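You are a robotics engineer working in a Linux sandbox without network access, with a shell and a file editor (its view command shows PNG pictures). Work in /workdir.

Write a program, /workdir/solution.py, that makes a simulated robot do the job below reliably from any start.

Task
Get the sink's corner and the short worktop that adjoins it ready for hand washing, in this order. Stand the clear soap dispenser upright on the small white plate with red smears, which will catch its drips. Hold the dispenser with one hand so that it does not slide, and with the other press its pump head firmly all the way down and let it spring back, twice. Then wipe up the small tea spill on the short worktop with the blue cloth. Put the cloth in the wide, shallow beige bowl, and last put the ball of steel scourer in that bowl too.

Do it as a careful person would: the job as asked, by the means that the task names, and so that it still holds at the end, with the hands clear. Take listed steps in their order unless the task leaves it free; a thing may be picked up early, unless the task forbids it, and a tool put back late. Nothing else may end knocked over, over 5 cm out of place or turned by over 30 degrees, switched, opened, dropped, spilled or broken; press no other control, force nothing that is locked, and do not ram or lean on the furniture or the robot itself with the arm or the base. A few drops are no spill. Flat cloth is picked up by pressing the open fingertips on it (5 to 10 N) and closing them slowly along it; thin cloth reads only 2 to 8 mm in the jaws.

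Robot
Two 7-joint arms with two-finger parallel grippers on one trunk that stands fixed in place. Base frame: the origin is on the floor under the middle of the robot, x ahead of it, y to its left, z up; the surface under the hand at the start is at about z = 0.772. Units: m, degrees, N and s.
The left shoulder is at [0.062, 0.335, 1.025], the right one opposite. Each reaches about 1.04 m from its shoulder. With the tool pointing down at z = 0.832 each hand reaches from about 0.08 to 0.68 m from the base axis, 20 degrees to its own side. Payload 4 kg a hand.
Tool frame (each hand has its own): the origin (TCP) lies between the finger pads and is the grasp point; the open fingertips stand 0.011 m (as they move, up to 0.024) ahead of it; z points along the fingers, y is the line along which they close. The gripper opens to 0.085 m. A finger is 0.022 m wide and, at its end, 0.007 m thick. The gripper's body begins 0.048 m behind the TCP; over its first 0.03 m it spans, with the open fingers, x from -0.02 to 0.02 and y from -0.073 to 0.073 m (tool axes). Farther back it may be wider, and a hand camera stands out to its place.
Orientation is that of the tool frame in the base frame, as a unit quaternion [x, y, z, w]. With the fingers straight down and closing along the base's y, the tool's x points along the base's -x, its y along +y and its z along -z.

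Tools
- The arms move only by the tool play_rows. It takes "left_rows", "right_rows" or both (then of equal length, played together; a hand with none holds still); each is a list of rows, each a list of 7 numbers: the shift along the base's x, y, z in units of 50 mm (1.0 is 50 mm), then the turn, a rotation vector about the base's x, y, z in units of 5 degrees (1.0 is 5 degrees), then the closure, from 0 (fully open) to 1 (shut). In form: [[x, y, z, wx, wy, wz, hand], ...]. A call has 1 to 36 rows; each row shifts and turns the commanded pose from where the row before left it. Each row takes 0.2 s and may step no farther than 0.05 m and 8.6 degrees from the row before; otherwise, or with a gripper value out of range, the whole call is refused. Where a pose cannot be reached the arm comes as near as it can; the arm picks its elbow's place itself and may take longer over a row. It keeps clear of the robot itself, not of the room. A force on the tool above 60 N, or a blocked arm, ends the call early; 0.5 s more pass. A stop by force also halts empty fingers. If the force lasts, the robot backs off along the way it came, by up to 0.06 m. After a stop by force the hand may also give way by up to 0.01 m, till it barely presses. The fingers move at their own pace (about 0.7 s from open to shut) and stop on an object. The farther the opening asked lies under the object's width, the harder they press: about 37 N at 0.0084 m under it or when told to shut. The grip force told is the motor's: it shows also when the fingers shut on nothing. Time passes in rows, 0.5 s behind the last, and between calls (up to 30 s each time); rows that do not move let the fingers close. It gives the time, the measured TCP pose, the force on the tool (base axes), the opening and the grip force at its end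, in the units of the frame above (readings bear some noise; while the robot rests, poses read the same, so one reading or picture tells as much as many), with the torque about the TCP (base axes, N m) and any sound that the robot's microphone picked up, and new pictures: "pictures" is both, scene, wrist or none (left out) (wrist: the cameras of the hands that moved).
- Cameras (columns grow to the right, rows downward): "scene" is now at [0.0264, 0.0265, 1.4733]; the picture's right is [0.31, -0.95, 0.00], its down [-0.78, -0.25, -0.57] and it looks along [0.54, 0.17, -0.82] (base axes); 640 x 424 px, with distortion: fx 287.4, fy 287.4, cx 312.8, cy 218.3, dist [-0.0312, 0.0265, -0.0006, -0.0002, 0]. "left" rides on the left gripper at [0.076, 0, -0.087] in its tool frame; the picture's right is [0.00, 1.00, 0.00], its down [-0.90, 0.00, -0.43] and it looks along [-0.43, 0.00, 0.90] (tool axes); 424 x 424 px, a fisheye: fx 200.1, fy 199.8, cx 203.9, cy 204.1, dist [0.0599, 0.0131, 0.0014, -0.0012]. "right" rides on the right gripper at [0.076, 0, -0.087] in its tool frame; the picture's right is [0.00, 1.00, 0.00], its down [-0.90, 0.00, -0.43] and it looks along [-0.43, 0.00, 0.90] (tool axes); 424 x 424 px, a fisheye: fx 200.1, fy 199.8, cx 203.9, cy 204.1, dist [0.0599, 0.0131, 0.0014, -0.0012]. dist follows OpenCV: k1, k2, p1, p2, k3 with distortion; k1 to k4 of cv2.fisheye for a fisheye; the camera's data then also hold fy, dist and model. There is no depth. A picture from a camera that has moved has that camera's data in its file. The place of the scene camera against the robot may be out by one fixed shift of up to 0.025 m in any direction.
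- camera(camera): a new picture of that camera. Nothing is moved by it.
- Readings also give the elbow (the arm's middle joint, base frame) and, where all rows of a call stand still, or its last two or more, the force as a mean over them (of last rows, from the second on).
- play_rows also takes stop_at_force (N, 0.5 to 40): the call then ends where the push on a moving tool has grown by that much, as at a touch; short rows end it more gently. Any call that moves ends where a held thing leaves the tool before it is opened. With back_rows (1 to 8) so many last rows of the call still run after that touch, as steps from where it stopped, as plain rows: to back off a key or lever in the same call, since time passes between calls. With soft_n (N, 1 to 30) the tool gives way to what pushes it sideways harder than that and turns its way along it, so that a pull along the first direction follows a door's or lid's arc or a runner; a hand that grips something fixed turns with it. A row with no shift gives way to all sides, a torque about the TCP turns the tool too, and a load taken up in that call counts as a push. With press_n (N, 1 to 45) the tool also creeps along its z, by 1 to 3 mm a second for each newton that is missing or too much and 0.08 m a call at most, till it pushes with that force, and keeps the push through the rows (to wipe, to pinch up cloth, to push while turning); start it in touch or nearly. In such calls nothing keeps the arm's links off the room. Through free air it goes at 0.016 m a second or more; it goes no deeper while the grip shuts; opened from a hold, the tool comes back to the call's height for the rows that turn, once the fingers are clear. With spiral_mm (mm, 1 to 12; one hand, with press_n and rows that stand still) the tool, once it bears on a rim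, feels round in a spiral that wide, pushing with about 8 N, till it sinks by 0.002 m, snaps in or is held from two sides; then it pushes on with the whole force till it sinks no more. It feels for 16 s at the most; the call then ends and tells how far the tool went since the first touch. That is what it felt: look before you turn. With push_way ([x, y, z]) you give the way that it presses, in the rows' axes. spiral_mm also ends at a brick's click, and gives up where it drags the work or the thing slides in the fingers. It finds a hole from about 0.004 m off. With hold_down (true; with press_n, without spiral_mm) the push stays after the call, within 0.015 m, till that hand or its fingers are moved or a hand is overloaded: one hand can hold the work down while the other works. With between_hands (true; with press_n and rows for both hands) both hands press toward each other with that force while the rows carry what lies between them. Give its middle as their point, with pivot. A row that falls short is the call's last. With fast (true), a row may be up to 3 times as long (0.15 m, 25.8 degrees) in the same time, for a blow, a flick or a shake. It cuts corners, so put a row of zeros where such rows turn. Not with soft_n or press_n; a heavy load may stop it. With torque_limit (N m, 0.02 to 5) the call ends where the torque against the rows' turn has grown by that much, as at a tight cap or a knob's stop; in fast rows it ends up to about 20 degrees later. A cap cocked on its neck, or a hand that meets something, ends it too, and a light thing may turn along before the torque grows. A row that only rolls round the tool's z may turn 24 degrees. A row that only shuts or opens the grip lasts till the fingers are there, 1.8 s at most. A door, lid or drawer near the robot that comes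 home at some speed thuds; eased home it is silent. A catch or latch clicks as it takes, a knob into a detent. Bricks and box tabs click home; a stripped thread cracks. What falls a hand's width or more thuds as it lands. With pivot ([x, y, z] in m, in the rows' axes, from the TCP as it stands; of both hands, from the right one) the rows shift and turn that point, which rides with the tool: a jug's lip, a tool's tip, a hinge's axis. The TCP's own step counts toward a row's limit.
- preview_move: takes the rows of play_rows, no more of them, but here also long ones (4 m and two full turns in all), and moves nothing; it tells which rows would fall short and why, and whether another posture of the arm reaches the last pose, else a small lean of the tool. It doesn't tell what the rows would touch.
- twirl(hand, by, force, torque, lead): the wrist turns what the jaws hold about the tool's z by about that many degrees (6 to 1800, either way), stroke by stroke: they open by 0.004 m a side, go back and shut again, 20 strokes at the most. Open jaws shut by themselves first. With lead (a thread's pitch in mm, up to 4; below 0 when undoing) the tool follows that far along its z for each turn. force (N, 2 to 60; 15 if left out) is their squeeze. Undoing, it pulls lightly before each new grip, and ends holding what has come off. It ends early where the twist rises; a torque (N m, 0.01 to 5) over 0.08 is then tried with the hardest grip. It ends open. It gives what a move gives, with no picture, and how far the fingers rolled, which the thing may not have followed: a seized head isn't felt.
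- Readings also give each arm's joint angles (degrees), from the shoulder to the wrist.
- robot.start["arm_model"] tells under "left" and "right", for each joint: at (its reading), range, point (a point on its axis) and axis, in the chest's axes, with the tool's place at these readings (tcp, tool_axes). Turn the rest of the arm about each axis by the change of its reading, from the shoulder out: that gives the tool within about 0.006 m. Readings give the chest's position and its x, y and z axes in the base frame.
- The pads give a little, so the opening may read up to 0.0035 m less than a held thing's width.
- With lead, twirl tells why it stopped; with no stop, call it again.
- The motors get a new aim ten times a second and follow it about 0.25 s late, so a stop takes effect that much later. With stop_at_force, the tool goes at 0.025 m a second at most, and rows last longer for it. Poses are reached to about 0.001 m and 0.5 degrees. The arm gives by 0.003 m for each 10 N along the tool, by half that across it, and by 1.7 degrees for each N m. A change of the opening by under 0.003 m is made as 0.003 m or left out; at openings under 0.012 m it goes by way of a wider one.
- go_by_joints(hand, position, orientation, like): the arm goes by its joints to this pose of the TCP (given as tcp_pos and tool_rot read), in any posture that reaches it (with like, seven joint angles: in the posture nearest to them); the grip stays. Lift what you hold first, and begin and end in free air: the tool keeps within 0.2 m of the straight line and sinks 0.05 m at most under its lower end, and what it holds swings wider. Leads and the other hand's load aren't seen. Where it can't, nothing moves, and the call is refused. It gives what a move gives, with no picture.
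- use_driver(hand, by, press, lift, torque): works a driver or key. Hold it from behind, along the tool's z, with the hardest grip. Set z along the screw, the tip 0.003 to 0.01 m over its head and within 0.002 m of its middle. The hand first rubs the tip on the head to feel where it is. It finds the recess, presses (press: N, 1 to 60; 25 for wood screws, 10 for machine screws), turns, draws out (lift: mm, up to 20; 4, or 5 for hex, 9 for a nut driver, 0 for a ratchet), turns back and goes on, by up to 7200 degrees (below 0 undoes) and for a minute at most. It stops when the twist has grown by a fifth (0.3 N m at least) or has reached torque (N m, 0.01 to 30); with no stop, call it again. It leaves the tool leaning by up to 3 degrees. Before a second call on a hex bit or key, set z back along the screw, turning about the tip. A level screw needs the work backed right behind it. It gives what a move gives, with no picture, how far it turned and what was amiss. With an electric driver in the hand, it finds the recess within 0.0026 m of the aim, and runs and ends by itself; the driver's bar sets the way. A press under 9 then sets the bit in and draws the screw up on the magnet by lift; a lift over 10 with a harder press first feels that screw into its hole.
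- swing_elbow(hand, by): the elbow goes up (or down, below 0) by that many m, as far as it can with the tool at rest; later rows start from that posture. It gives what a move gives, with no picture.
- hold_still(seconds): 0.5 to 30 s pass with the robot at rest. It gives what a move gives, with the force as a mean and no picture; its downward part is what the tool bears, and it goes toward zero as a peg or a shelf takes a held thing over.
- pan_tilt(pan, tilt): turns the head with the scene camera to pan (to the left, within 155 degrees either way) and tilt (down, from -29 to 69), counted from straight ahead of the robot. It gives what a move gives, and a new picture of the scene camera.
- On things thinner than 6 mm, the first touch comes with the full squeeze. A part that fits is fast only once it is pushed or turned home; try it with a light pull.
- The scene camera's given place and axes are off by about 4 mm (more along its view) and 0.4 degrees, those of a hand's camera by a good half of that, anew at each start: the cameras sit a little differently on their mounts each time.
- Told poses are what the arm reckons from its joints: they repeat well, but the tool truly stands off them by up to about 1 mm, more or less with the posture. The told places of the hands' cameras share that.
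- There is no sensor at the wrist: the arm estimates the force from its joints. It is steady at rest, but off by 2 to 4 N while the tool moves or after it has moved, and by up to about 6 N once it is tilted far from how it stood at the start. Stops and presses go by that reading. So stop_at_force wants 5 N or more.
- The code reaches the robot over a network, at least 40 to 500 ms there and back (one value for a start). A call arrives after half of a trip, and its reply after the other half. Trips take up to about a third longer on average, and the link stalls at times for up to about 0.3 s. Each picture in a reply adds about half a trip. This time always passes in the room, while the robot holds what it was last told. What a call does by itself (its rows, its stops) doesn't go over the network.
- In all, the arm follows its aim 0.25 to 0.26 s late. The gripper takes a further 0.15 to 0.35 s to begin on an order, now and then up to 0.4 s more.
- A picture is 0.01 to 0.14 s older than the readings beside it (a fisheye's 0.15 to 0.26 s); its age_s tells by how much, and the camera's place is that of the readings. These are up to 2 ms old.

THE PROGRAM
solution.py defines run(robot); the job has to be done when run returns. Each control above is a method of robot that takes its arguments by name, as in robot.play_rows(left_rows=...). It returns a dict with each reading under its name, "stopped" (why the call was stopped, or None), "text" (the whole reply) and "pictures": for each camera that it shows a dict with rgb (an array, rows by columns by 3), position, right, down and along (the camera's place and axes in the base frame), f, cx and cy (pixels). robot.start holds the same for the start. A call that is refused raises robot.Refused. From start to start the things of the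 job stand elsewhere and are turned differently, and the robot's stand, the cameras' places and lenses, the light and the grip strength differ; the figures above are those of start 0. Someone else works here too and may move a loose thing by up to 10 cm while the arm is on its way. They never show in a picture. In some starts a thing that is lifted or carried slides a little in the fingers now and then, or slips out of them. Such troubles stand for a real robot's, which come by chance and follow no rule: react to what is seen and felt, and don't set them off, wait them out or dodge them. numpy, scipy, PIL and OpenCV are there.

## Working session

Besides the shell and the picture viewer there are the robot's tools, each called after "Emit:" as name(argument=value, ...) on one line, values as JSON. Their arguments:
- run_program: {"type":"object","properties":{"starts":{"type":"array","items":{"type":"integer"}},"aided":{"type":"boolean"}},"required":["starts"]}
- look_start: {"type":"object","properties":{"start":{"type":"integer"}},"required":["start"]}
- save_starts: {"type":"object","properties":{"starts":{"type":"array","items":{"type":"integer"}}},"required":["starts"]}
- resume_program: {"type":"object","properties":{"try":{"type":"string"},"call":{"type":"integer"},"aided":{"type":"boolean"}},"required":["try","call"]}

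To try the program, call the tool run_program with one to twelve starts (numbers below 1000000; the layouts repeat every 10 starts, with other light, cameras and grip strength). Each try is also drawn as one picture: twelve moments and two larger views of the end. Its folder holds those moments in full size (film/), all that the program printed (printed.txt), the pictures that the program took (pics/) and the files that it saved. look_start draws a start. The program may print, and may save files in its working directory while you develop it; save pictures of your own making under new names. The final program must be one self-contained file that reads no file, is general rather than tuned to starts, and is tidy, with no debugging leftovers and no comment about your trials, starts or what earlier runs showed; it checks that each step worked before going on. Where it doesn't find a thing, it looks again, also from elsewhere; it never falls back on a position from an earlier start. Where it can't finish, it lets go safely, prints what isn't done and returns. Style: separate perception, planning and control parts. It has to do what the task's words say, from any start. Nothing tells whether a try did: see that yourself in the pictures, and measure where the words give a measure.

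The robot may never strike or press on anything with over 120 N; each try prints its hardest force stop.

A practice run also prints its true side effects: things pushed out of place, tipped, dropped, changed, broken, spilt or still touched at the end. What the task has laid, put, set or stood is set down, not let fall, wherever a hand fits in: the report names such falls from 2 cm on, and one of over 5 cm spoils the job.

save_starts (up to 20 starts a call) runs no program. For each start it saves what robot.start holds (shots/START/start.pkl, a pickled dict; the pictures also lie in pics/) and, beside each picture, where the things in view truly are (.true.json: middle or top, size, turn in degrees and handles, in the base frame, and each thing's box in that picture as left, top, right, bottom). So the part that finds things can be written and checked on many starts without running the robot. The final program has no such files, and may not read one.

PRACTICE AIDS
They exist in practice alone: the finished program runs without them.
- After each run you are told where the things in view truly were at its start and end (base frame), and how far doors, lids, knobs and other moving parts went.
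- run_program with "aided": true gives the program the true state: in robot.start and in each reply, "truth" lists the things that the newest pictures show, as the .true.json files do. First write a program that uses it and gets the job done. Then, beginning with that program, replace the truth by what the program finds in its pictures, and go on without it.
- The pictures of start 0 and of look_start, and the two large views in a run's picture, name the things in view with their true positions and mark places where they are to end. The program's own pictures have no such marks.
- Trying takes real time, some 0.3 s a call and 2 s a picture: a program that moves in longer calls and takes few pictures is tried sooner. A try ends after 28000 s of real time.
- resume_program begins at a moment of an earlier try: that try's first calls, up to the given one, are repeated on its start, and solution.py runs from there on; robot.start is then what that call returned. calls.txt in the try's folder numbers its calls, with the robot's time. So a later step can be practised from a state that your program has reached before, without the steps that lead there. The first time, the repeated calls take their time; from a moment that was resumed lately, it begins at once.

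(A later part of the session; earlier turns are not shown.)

View /workdir/runs/010_start0/film.png

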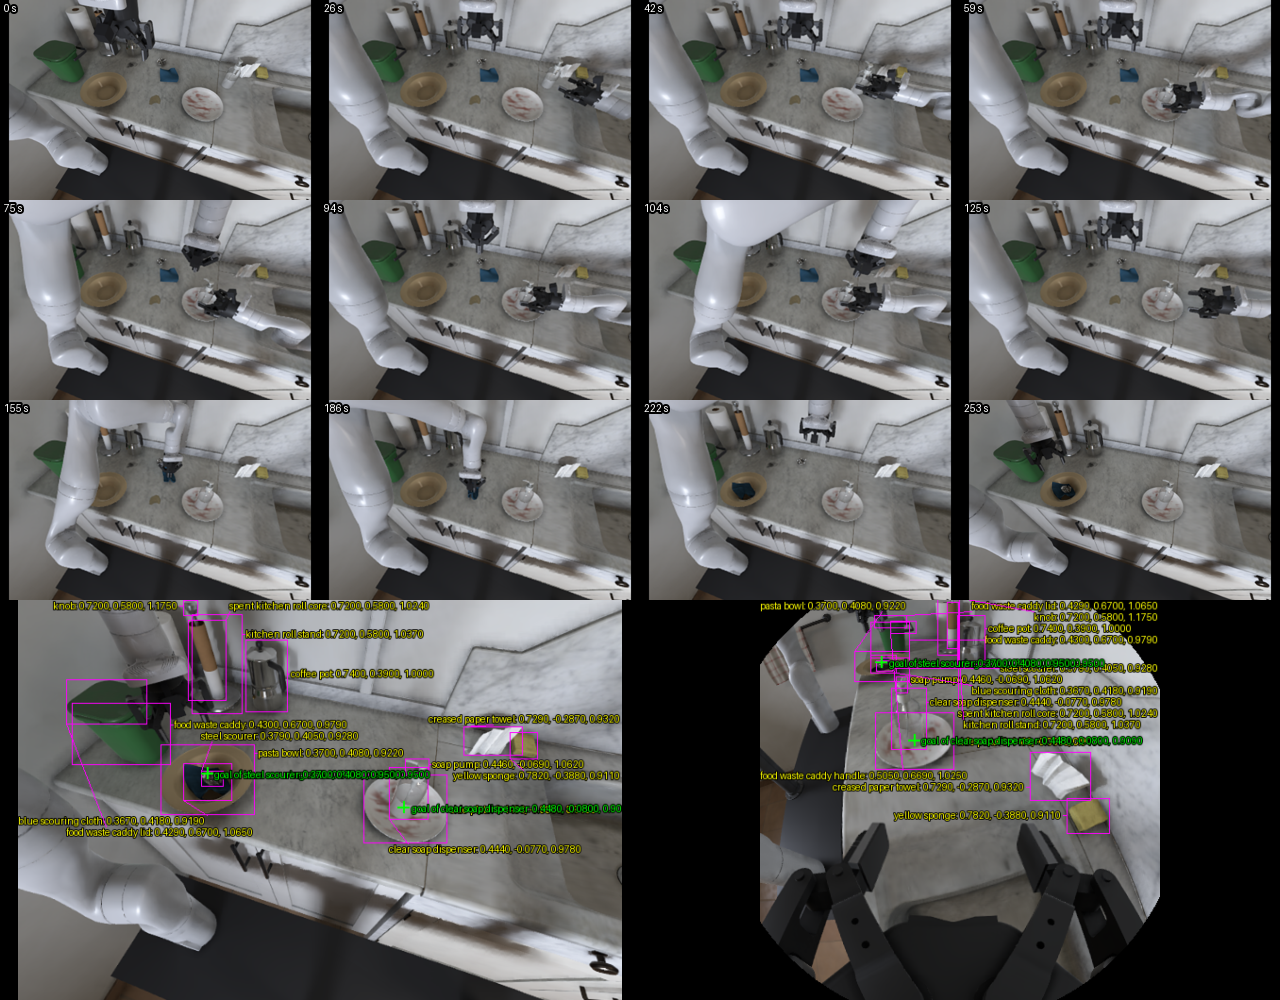

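```bash
cd /workdir; cut -c1-190 runs/010_start0/log.txt | sed 's/ q \[.*\]//' 
```

```text
  13.8 c1    R 0  [0.46, -0.4203, 1.14] w 0.0851 F [-2.2, -1.5, -0.3] 
  15.8 c2    L 5  [0.4402, 0.1397, 1.1791] w 0.0851 F [-1.1, 1.8, 0.4] 
  15.8 c2 == stand_dispenser
  15.8 c3   pic 1 left disp[0.627, -0.197, 0.972]y16 plat[0.447, -0.08, 0.91] clot[0.594, 0.129, 0.912] bowl[0.37, 0.408, 0.922] scou[0.697, 0.202, 0.912]
  15.8 c3   find_plate [ 0.444 -0.08 ]
  15.8 c3 == reach_round_bottle
  15.8 c4   pic 2 right disp[0.627, -0.197, 0.972]y16 plat[0.447, -0.08, 0.91] clot[0.594, 0.129, 0.912] bowl[0.37, 0.408, 0.922] scou[0.697, 0.202, 0.912]
  15.8 c4   find_bottle [ 0.6305 -0.1915  0.9   ]
  15.8 c4   nozzle 237.0 0.23 -> 237.0 False
  20.2 c6    R 5  [0.5544, -0.3017, 1.0958] w 0.0851 F [-2.8, -1.3, 1.4] 
  20.2 c7   pic 3 right disp[0.627, -0.197, 0.972]y16 plat[0.447, -0.08, 0.91] clot[0.594, 0.129, 0.912] bowl[0.37, 0.408, 0.922] scou[0.697, 0.202, 0.912]
  20.2 c7   find_bottle [ 0.6275 -0.196   0.9   ]
  20.2 c7   nozzle 9.0 0.19 -> 237.0 False
  22.8 c8    R 4  [0.5402, -0.3227, 1.0196] w 0.0851 F [-2.0, -1.6, 1.8] 
  22.8 c9   pic 4 right disp[0.627, -0.197, 0.972]y16 plat[0.447, -0.08, 0.91] clot[0.594, 0.129, 0.912] bowl[0.37, 0.408, 0.922] scou[0.697, 0.202, 0.912]
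  22.8 c9   find_bottle [ 0.626  -0.1995  0.9   ]
  22.8 c9   nozzle 9.0 0.39 -> 12.0 False
  25.6 c10    R 4  [0.5831, -0.2604, 0.9738] w 0.0851 F [-2.6, -1.4, 2.2] 
  26.9 c11    R 2  [0.5844, -0.2614, 0.9761] w 0.0851 F [-3.0, -1.5, 2.4] 
  26.9 c12   pic 5 right disp[0.627, -0.197, 0.972]y16 plat[0.447, -0.08, 0.91] clot[0.594, 0.129, 0.912] bowl[0.37, 0.408, 0.922] scou[0.697, 0.202, 0.912]
  26.9 c12   find_bottle [ 0.6255 -0.1995  0.9   ]
  26.9 c12   nozzle 6.0 0.5 -> 9.0 True
  30.1 c13    R 7  [0.6272, -0.196, 0.9605] w 0.0851 F [-2.7, -2.5, 1.4] 
  30.1 c14   pic 6 right disp[0.627, -0.197, 0.972]y16 plat[0.447, -0.08, 0.91] clot[0.594, 0.129, 0.912] bowl[0.37, 0.408, 0.922] scou[0.697, 0.202, 0.912]
  30.1 c14   find_bottle_in_hand [ 0.625  -0.2008  0.9018]
  30.1 c15   pic 7 left disp[0.627, -0.197, 0.972]y16 plat[0.447, -0.08, 0.91] clot[0.594, 0.129, 0.912] bowl[0.37, 0.408, 0.922] scou[0.697, 0.202, 0.912]
  30.1 c15   find_plate [ 0.444 -0.08 ]
  34.0 c16    R 1  [0.627, -0.1962, 0.9609] w 0.0636 F [-2.6, -2.6, 0.9] 
  34.0 c16 == carry_bottle_to_plate
  34.0 c17   pic 8 right disp[0.626, -0.196, 0.972]y17 plat[0.447, -0.08, 0.91] clot[0.594, 0.129, 0.912] bowl[0.37, 0.408, 0.922] scou[0.697, 0.202, 0.912]
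  34.0 c17   find_bottle_in_hand [ 0.6243 -0.1999  0.902 ]
  37.0 c19    R 4  [0.6274, -0.1961, 0.9942] w 0.0636 F [-2.4, -1.6, -1.0] 
  37.0 c20   pic 9 right disp[0.627, -0.196, 1.005]y17 plat[0.447, -0.08, 0.91] clot[0.594, 0.129, 0.912] bowl[0.37, 0.408, 0.922] scou[0.697, 0.202, 0.912]
  37.0 c20   find_bottle_in_hand [ 0.6252 -0.1993  0.9349]
  39.9 c21    R 6  [0.5681, -0.157, 0.994] w 0.0636 F [-1.7, -2.1, -0.2] 
  39.9 c22   pic 10 right disp[0.568, -0.157, 1.005]y29 plat[0.447, -0.08, 0.91] clot[0.594, 0.129, 0.912] bowl[0.37, 0.408, 0.922] scou[0.697, 0.202, 0.912]
  39.9 c22   find_bottle_in_hand [ 0.5661 -0.1611  0.9351]
  42.5 c23    R 4  [0.5391, -0.1387, 0.9941] w 0.0636 F [-1.3, -2.5, -0.8] 
  42.5 c24   pic 11 right disp[0.539, -0.139, 1.005]y35 plat[0.447, -0.08, 0.91] clot[0.594, 0.129, 0.912] bowl[0.37, 0.408, 0.922] scou[0.697, 0.202, 0.912]
  42.5 c24   find_bottle_in_hand [ 0.538  -0.1425  0.9354]
  45.1 c25    R 4  [0.5094, -0.1181, 0.995] w 0.0636 F [-2.7, -2.0, -0.6] 
  45.1 c26   pic 12 right disp[0.509, -0.118, 1.005]y41 plat[0.447, -0.08, 0.91] clot[0.594, 0.129, 0.912] bowl[0.37, 0.408, 0.922] scou[0.697, 0.202, 0.912]
  45.1 c26   find_bottle_in_hand [ 0.5087 -0.1225  0.9357]
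  47.6 c27    R 4  [0.4799, -0.099, 0.9942] w 0.0636 F [-1.5, -0.9, -0.4] 
  47.6 c28   pic 13 right disp[0.479, -0.099, 1.005]y47 plat[0.447, -0.08, 0.91] clot[0.594, 0.129, 0.912] bowl[0.37, 0.408, 0.922] scou[0.697, 0.202, 0.912]
  47.6 c28   find_bottle_in_hand [ 0.4796 -0.1034  0.9355]
  50.1 c29    R 4  [0.4433, -0.076, 0.9936] w 0.0633 F [-0.9, -1.2, -1.2] 
  50.1 c30   pic 14 right disp[0.443, -0.077, 1.001]y58 plat[0.447, -0.08, 0.91] clot[0.594, 0.129, 0.912] bowl[0.37, 0.408, 0.922] scou[0.697, 0.202, 0.912]
  50.1 c30   find_bottle_in_hand [ 0.4445 -0.0819  0.9307]
  52.2 c31    R 2  [0.4434, -0.0761, 0.9984] w 0.0633 F [-1.4, -1.2, -2.2] 
  52.2 c32   pic 15 right disp[0.443, -0.077, 1.006]y58 plat[0.447, -0.08, 0.91] clot[0.594, 0.129, 0.912] bowl[0.37, 0.408, 0.922] scou[0.697, 0.202, 0.912]
  52.2 c32   find_bottle_in_hand [ 0.4436 -0.083   0.9359]
  52.2 c33   pic 16 left disp[0.443, -0.077, 1.006]y58 plat[0.447, -0.08, 0.91] clot[0.594, 0.129, 0.912] bowl[0.37, 0.408, 0.922] scou[0.697, 0.202, 0.912]
  52.2 c33   find_plate [ 0.444 -0.082]
  55.7 c34    R 5  [0.4436, -0.0761, 0.9743] w 0.0633 F [-1.9, -0.6, -1.3] 
  57.5 c35    R 4 {'stop_at_force': 8} [0.4437, -0.0762, 0.9715] w 0.0633 F [-2.5, -0.6, -1.1] 
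  59.0 c36    R 1  [0.4437, -0.0762, 0.9716] w 0.0851 F [-2.8, -0.1, 0.2] 
  59.0 c37   pic 17 right disp[0.443, -0.076, 0.978]y58 plat[0.447, -0.08, 0.91] clot[0.594, 0.129, 0.912] bowl[0.37, 0.408, 0.922] scou[0.697, 0.202, 0.912]
  59.0 c37   find_bottle_in_hand [ 0.4444 -0.0816  0.9081]
  59.0 c37 == aim_nozzle
  66.2 c48    L 1  [0.4401, 0.1398, 1.1801] w 0.0 F [-1.3, 1.0, 0.9] 
  67.5 c49    R 2  [0.4448, -0.0775, 0.9671] w 0.0851 F [-2.0, -1.7, 1.5] 
  69.9 c51    L 5  [0.4441, -0.0021, 1.1289] w 0.0 F [-0.8, 0.7, 2.6] 
  69.9 c52   pic 18 left disp[0.443, -0.076, 0.978]y58 plat[0.447, -0.08, 0.91] clot[0.594, 0.129, 0.912] bowl[0.37, 0.408, 0.922] scou[0.697, 0.202, 0.912]
  69.9 c52   nozzle 60.0 0.69 -> 51.0 True
  69.9 c52   nozzle_stroke (67.98117160290198, np.float64(92.46234320580396))
  75.4 c53    R 5  [0.4458, -0.0785, 0.9673] w 0.0851 F [-2.8, 0.3, 0.3] 
  77.6 c54    R 1  [0.4466, -0.0782, 0.9674] w 0.064 F [-2.7, -0.7, 1.1] 
  79.0 c55    R 2  [0.4456, -0.0774, 0.9702] w 0.064 F [-2.6, -2.0, -0.7] 
  81.1 c56    R 5  [0.4439, -0.078, 0.9696] w 0.064 F [-1.6, -0.9, -1.7] 
  82.9 c57    R 4 {'stop_at_force': 8} [0.4442, -0.0781, 0.9676] w 0.064 F [-1.2, -0.6, 3.5] 
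  84.7 c58    R 1  [0.4442, -0.0781, 0.9666] w 0.0851 F [-1.7, -1.6, 0.7] 
  84.7 c59   pic 19 right disp[0.444, -0.077, 0.978]y81 plat[0.447, -0.08, 0.91] clot[0.594, 0.129, 0.912] bowl[0.37, 0.408, 0.922] scou[0.697, 0.202, 0.912]
  84.7 c59   find_bottle_in_hand [ 0.4449 -0.081   0.9083]
  86.8 c60    R 2  [0.4446, -0.0778, 0.9676] w 0.0851 F [-1.7, -1.7, -0.1] 
  86.8 c62   pic 20 left disp[0.444, -0.077, 0.978]y81 plat[0.447, -0.08, 0.91] clot[0.594, 0.129, 0.912] bowl[0.37, 0.408, 0.922] scou[0.697, 0.202, 0.912]
  86.8 c62   nozzle 81.0 0.72 -> 78.0 True
  86.8 c62   nozzle_stroke None
  89.9 c63    L 5  [0.4398, 0.1403, 1.1795] w 0.0 F [-1.2, 0.9, 1.9] 
  89.9 c64   pic 21 left disp[0.444, -0.077, 0.978]y81 plat[0.447, -0.08, 0.91] clot[0.594, 0.129, 0.912] bowl[0.37, 0.408, 0.922] scou[0.697, 0.202, 0.912]
  89.9 c64   find_plate [ 0.446 -0.08 ]
  89.9 c65   pic 22 right disp[0.444, -0.077, 0.978]y81 plat[0.447, -0.08, 0.91] clot[0.594, 0.129, 0.912] bowl[0.37, 0.408, 0.922] scou[0.697, 0.202, 0.912]
  89.9 c65   find_bottle_in_hand [ 0.4446 -0.0817  0.9083]
  89.9 c65 == pump_twice
  93.7 c66    R 1  [0.4446, -0.0777, 0.9677] w 0.064 F [-1.4, -2.2, 0.1] 
  93.7 c67   pic 23 right disp[0.444, -0.076, 0.978]y81 plat[0.447, -0.08, 0.91] clot[0.594, 0.129, 0.912] bowl[0.37, 0.408, 0.922] scou[0.697, 0.202, 0.912]
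  93.7 c67   find_bottle_in_hand [ 0.4446 -0.0811  0.9084]
  93.7 c67   pump_depth 0.0002500000000000028
  97.4 c69    L 7  [0.4411, -0.0812, 1.1423] w 0.0 F [-2.2, 1.6, 2.4] 
  99.2 c70    L 4  [0.4417, -0.0812, 1.1003] w 0.0 F [-0.6, 1.1, 1.3] 
 102.5 c71    L 12 {'press_n': 24} [0.4414, -0.0814, 1.0835] w 0.0 F [-1.1, 3.3, 23.2] 
 104.5 c72    L 5  [0.4419, -0.0808, 1.1268] w 0.0 F [-1.5, 0.3, 0.8] 
 106.0 c73    L 3  [0.4413, -0.0808, 1.143] w 0.0 F [-1.4, 0.4, 1.0] 
 106.0 c74   pic 24 right disp[0.444, -0.076, 0.978]y81 plat[0.448, -0.08, 0.91] clot[0.594, 0.129, 0.912] bowl[0.37, 0.408, 0.922] scou[0.697, 0.202, 0.912]
 106.0 c74   pump_depth 0.0002500000000000028
 108.5 c75    L 4  [0.4411, -0.0805, 1.1] w 0.0 F [-0.9, 0.3, 2.0] 
 111.8 c76    L 12 {'press_n': 24} [0.4405, -0.0808, 1.0835] w 0.0 F [-2.4, 3.9, 23.3] 
 113.8 c77    L 5  [0.4412, -0.0802, 1.1261] w 0.0 F [-2.6, -0.4, 1.8] 
 115.3 c78    L 3  [0.4417, -0.0806, 1.1423] w 0.0 F [-1.5, 1.0, 0.8] 
 115.3 c79   pic 25 right disp[0.444, -0.076, 0.978]y81 plat[0.448, -0.08, 0.91] clot[0.594, 0.129, 0.912] bowl[0.37, 0.408, 0.922] scou[0.697, 0.202, 0.912]
 115.3 c79   pump_depth 0.0002500000000000028
 118.4 c80    L 7  [0.4396, 0.1402, 1.18] w 0.0 F [-0.2, -0.5, 1.4] 
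 120.6 c81    L 1  [0.4397, 0.1397, 1.1798] w 0.0851 F [-0.1, -0.7, 1.3] 
 122.3 c82    R 1  [0.4446, -0.0777, 0.9677] w 0.0847 F [-2.2, -0.8, 0.3] 
 124.7 c83    R 7  [0.4448, -0.1854, 0.9875] w 0.0847 F [-2.1, 0.1, 0.9] 
 126.7 c84    R 5  [0.4444, -0.1859, 1.1185] w 0.0847 F [-2.2, -0.8, 0.2] 
 129.1 c85    R 7  [0.4603, -0.4196, 1.1407] w 0.0847 F [-1.7, -0.6, 1.6] 
 129.1 c86   pic 26 left disp[0.444, -0.077, 0.978]y81 plat[0.448, -0.08, 0.91] clot[0.594, 0.129, 0.912] bowl[0.37, 0.408, 0.922] scou[0.697, 0.202, 0.912]
 129.1 c86   find_plate [ 0.444 -0.082]
 129.1 c87   pic 27 right disp[0.444, -0.077, 0.978]y81 plat[0.448, -0.08, 0.91] clot[0.594, 0.129, 0.912] bowl[0.37, 0.408, 0.922] scou[0.697, 0.202, 0.912]
 129.1 c87   find_bottle [ 0.4445 -0.0745  0.906 ]
 129.1 c87   nozzle 267.0 0.2 -> 267.0 False
 129.1 c87 == wipe_spill
 129.1 c88   pic 28 left disp[0.444, -0.077, 0.978]y81 plat[0.448, -0.08, 0.91] clot[0.594, 0.129, 0.912] bowl[0.37, 0.408, 0.922] scou[0.697, 0.202, 0.912]
 129.1 c88   find_spill cells576@[0.405  0.1475]
 129.1 c88 == take_cloth
 129.1 c89   pic 29 left disp[0.444, -0.077, 0.978]y81 plat[0.448, -0.08, 0.91] clot[0.594, 0.129, 0.912] bowl[0.37, 0.408, 0.922] scou[0.697, 0.202, 0.912]
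 129.1 c89   find_bowl [0.366 0.404]
 129.1 c90   pic 30 left disp[0.444, -0.077, 0.978]y81 plat[0.448, -0.08, 0.91] clot[0.594, 0.129, 0.912] bowl[0.37, 0.408, 0.922] scou[0.697, 0.202, 0.912]
 129.1 c90   find_plate [ 0.444 -0.082]
 129.1 c91   pic 31 left disp[0.444, -0.077, 0.978]y81 plat[0.448, -0.08, 0.91] clot[0.594, 0.129, 0.912] bowl[0.37, 0.408, 0.922] scou[0.697, 0.202, 0.912]
 129.1 c91   find_cloth cells2382@[0.5913 0.1236]
 135.8 c92    L 1  [0.4396, 0.1398, 1.1797] w 0.0452 F [-0.8, 1.4, 2.4] 
 138.6 c94    L 7  [0.5921, 0.1239, 1.0401] w 0.0452 F [-0.8, 0.6, 1.8] 
 138.6 c95   pic 32 left disp[0.444, -0.077, 0.978]y81 plat[0.448, -0.08, 0.91] clot[0.594, 0.129, 0.912] bowl[0.37, 0.408, 0.922] scou[0.697, 0.202, 0.912]
 138.6 c95   find_cloth cells2461@[0.5932 0.1259]
 140.9 c96    L 3  [0.5926, 0.1254, 0.9899] w 0.0452 F [-1.8, 1.4, 2.3] 
 140.9 c97   pic 33 left disp[0.444, -0.077, 0.978]y81 plat[0.448, -0.08, 0.91] clot[0.594, 0.129, 0.912] bowl[0.37, 0.408, 0.922] scou[0.697, 0.202, 0.912]
 140.9 c97   find_cloth cells2272@[0.5906 0.1224]
 143.8 c98    L 6  [0.5911, 0.1228, 0.9299] w 0.0452 F [0.3, 2.0, 1.7] 
 154.5 c99    L 18 {'press_n': 7} [0.5914, 0.1224, 0.926] w 0.0068 F [-0.9, 1.2, 6.7] 
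 156.9 c100    L 7  [0.5902, 0.1224, 1.0024] w 0.0068 F [-0.8, 2.1, 0.2] 
 158.3 c101    L 2  [0.5905, 0.1225, 1.0047] w 0.0068 F [-1.0, 1.2, 0.1] 
 160.0 c102    L 4  [0.5072, 0.1873, 1.0149] w 0.0068 F [0.6, 1.3, 1.3] 
 160.0 c103   pic 34 left disp[0.444, -0.077, 0.978]y81 plat[0.448, -0.08, 0.91] clot[0.511, 0.189, 0.985] bowl[0.37, 0.408, 0.922] scou[0.697, 0.202, 0.912]
 160.0 c103   find_plate None
 160.0 c103   find_traces cells692@[0.4062 0.148 ]
 160.0 c103 == wipe_once
 162.4 c104    L 3  [0.4584, 0.1793, 1.005] w 0.0068 F [-1.1, 0.7, 1.0] 
 164.6 c105    L 6  [0.4579, 0.1796, 0.9328] w 0.0068 F [0.1, 2.7, 2.5] 
 172.8 c106    L 36 {'press_n': 7} [0.4583, 0.1367, 0.9259] w 0.0068 F [1.5, 4.4, 6.1] 
 175.9 c107    L 11 {'press_n': 7} [0.3558, 0.1154, 0.9258] w 0.0068 F [1.6, 2.1, 6.7] 
 177.9 c108    L 5  [0.3533, 0.1154, 1.0027] w 0.0068 F [-0.2, 1.5, 1.2] 
 179.3 c109    L 2  [0.3553, 0.1157, 1.0047] w 0.0068 F [-0.6, 1.4, 0.0] 
 181.5 c110    L 6  [0.5069, 0.1876, 1.0149] w 0.0068 F [0.0, 1.2, 0.4] 
 181.5 c111   pic 35 left disp[0.444, -0.077, 0.978]y81 plat[0.448, -0.08, 0.91] clot[0.511, 0.189, 0.984] bowl[0.37, 0.408, 0.922] scou[0.697, 0.202, 0.912]
 181.5 c111   find_plate None
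 181.5 c111   find_traces cells0@
 181.5 c111 == wipe_once
 183.9 c112    L 3  [0.4547, 0.1755, 1.0056] w 0.0068 F [-1.1, 2.8, 0.0] 
 186.1 c113    L 6  [0.4545, 0.1753, 0.9328] w 0.0068 F [-1.3, 1.6, 1.6] 
 194.2 c114    L 36 {'press_n': 7} [0.4145, 0.1288, 0.9258] w 0.0068 F [0.7, 2.7, 7.3] 
 196.4 c115    L 6 {'press_n': 7} [0.3563, 0.1163, 0.9259] w 0.0068 F [1.8, 1.8, 7.6] 
 198.4 c116    L 5  [0.3536, 0.1187, 1.0022] w 0.0068 F [-1.2, 1.1, 1.5] 
 199.7 c117    L 2  [0.3548, 0.1182, 1.0056] w 0.0068 F [-0.2, 1.0, 0.4] 
 201.8 c118    L 6  [0.5081, 0.1878, 1.0147] w 0.0068 F [-1.6, 0.5, 1.0] 
 201.8 c119   pic 36 left disp[0.444, -0.077, 0.978]y81 plat[0.448, -0.08, 0.91] clot[0.511, 0.187, 0.985] bowl[0.37, 0.408, 0.922] scou[0.697, 0.202, 0.912]
 201.8 c119   find_plate None
 201.8 c119   find_traces cells0@
 201.8 c119 == put_cloth_in_bowl
 201.8 c119 == set_in_bowl
 205.9 c121    L 8  [0.3652, 0.4037, 1.0045] w 0.0068 F [0.1, 1.4, 0.5] 
 205.9 c122   pic 37 left disp[0.444, -0.077, 0.978]y81 plat[0.448, -0.08, 0.91] clot[0.369, 0.405, 0.974] bowl[0.37, 0.408, 0.922] scou[0.697, 0.202, 0.912]
 205.9 c122   find_bowl [0.37  0.408]
 208.0 c123    L 2  [0.3704, 0.408, 1.0059] w 0.0068 F [-1.7, 2.4, 0.7] 
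 210.0 c124    L 5  [0.3704, 0.4078, 0.9556] w 0.0068 F [-1.0, 2.6, 2.2] 
 211.9 c125    L 5 {'stop_at_force': 8} [0.3702, 0.408, 0.9409] w 0.0068 F [-1.8, 1.4, 0.7] 
 213.7 c126    L 1  [0.3703, 0.408, 0.9412] w 0.0517 F [-1.9, 1.3, 0.5] 
 216.5 c127    L 9  [0.3698, 0.4078, 1.0947] w 0.0517 F [-1.3, 1.1, 0.4] 
 216.5 c128   pic 38 left disp[0.444, -0.077, 0.978]y81 plat[0.448, -0.08, 0.91] clot[0.368, 0.415, 0.923] bowl[0.37, 0.408, 0.922] scou[0.697, 0.202, 0.912]
 216.5 c128   find_bowl [0.366 0.406]
 216.5 c128   find_cloth cells1982@[0.3707 0.419 ]
 216.5 c128 == take_scourer
 218.8 c129    L 1  [0.3698, 0.4078, 1.0944] w 0.0851 F [-1.4, 1.2, 0.4] 
 221.9 c130    L 11  [0.6007, 0.1094, 1.1301] w 0.0851 F [-1.9, 0.5, 3.0] 
 221.9 c131   pic 39 left disp[0.444, -0.077, 0.978]y81 plat[0.448, -0.08, 0.91] clot[0.368, 0.415, 0.923] bowl[0.37, 0.408, 0.922] scou[0.697, 0.202, 0.912]
 221.9 c131   find_scourer [0.6897 0.1986]
 225.1 c133    L 5  [0.65, 0.1924, 1.0289] w 0.0851 F [-0.9, 1.1, 1.3] 
 226.5 c134    L 2  [0.6513, 0.1904, 1.0288] w 0.0851 F [-2.3, 0.4, 2.1] 
 226.5 c135   pic 40 left disp[0.444, -0.077, 0.978]y81 plat[0.448, -0.08, 0.91] clot[0.368, 0.415, 0.923] bowl[0.37, 0.408, 0.922] scou[0.697, 0.202, 0.912]
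 226.5 c135   find_scourer [0.6898 0.1993]
 228.8 c136    L 3  [0.6723, 0.197, 0.9723] w 0.0851 F [-1.9, 1.2, 1.8] 
 228.8 c137   pic 41 left disp[0.444, -0.077, 0.978]y81 plat[0.448, -0.08, 0.91] clot[0.368, 0.415, 0.923] bowl[0.37, 0.408, 0.922] scou[0.697, 0.202, 0.912]
 228.8 c137   find_scourer [0.6913 0.2014]
 231.7 c138    L 6  [0.6867, 0.2003, 0.9259] w 0.0851 F [-2.0, 2.4, 2.4] 
 234.2 c139    L 1  [0.6869, 0.2, 0.9265] w 0.0532 F [-2.1, 2.4, 2.4] 
 236.3 c140    L 6  [0.6657, 0.1965, 0.9854] w 0.0532 F [-1.4, 1.7, 1.0] 
 236.3 c140 == set_in_bowl
 239.9 c142    L 11  [0.3647, 0.4053, 0.9844] w 0.0532 F [-1.1, 1.1, 1.2] 
 241.3 c143    L 2  [0.3666, 0.4063, 0.9858] w 0.0532 F [-1.3, 1.8, 1.1] 
 241.3 c144   pic 42 left disp[0.444, -0.077, 0.978]y81 plat[0.448, -0.08, 0.91] clot[0.368, 0.415, 0.923] bowl[0.37, 0.408, 0.922] scou[0.37, 0.41, 0.97]
 241.3 c144   find_bowl [0.37  0.408]
 243.6 c145    L 2  [0.3701, 0.408, 0.9846] w 0.0532 F [-1.7, 1.3, 0.4] 
 245.4 c146    L 4  [0.3693, 0.4075, 0.9522] w 0.0532 F [-2.2, 0.5, 1.4] 
 247.8 c147    L 6 {'stop_at_force': 8} [0.3703, 0.4076, 0.9413] w 0.0532 F [-2.3, 0.5, 2.6] stopped in row 6 (left hand): the force on the tool changed by a
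 249.4 c148    L 1  [0.3702, 0.4076, 0.9413] w 0.0768 F [-2.0, 0.7, 1.3] 
 252.1 c149    L 9  [0.3695, 0.4072, 1.0945] w 0.0768 F [0.2, 0.6, 3.0] 
 252.1 c150   pic 43 left disp[0.444, -0.077, 0.978]y81 plat[0.448, -0.08, 0.91] clot[0.367, 0.418, 0.919] bowl[0.37, 0.408, 0.922] scou[0.379, 0.405, 0.928]
 252.1 c150   find_bowl [0.366 0.404]
 252.1 c150   find_scourer [0.3712 0.4004]
```

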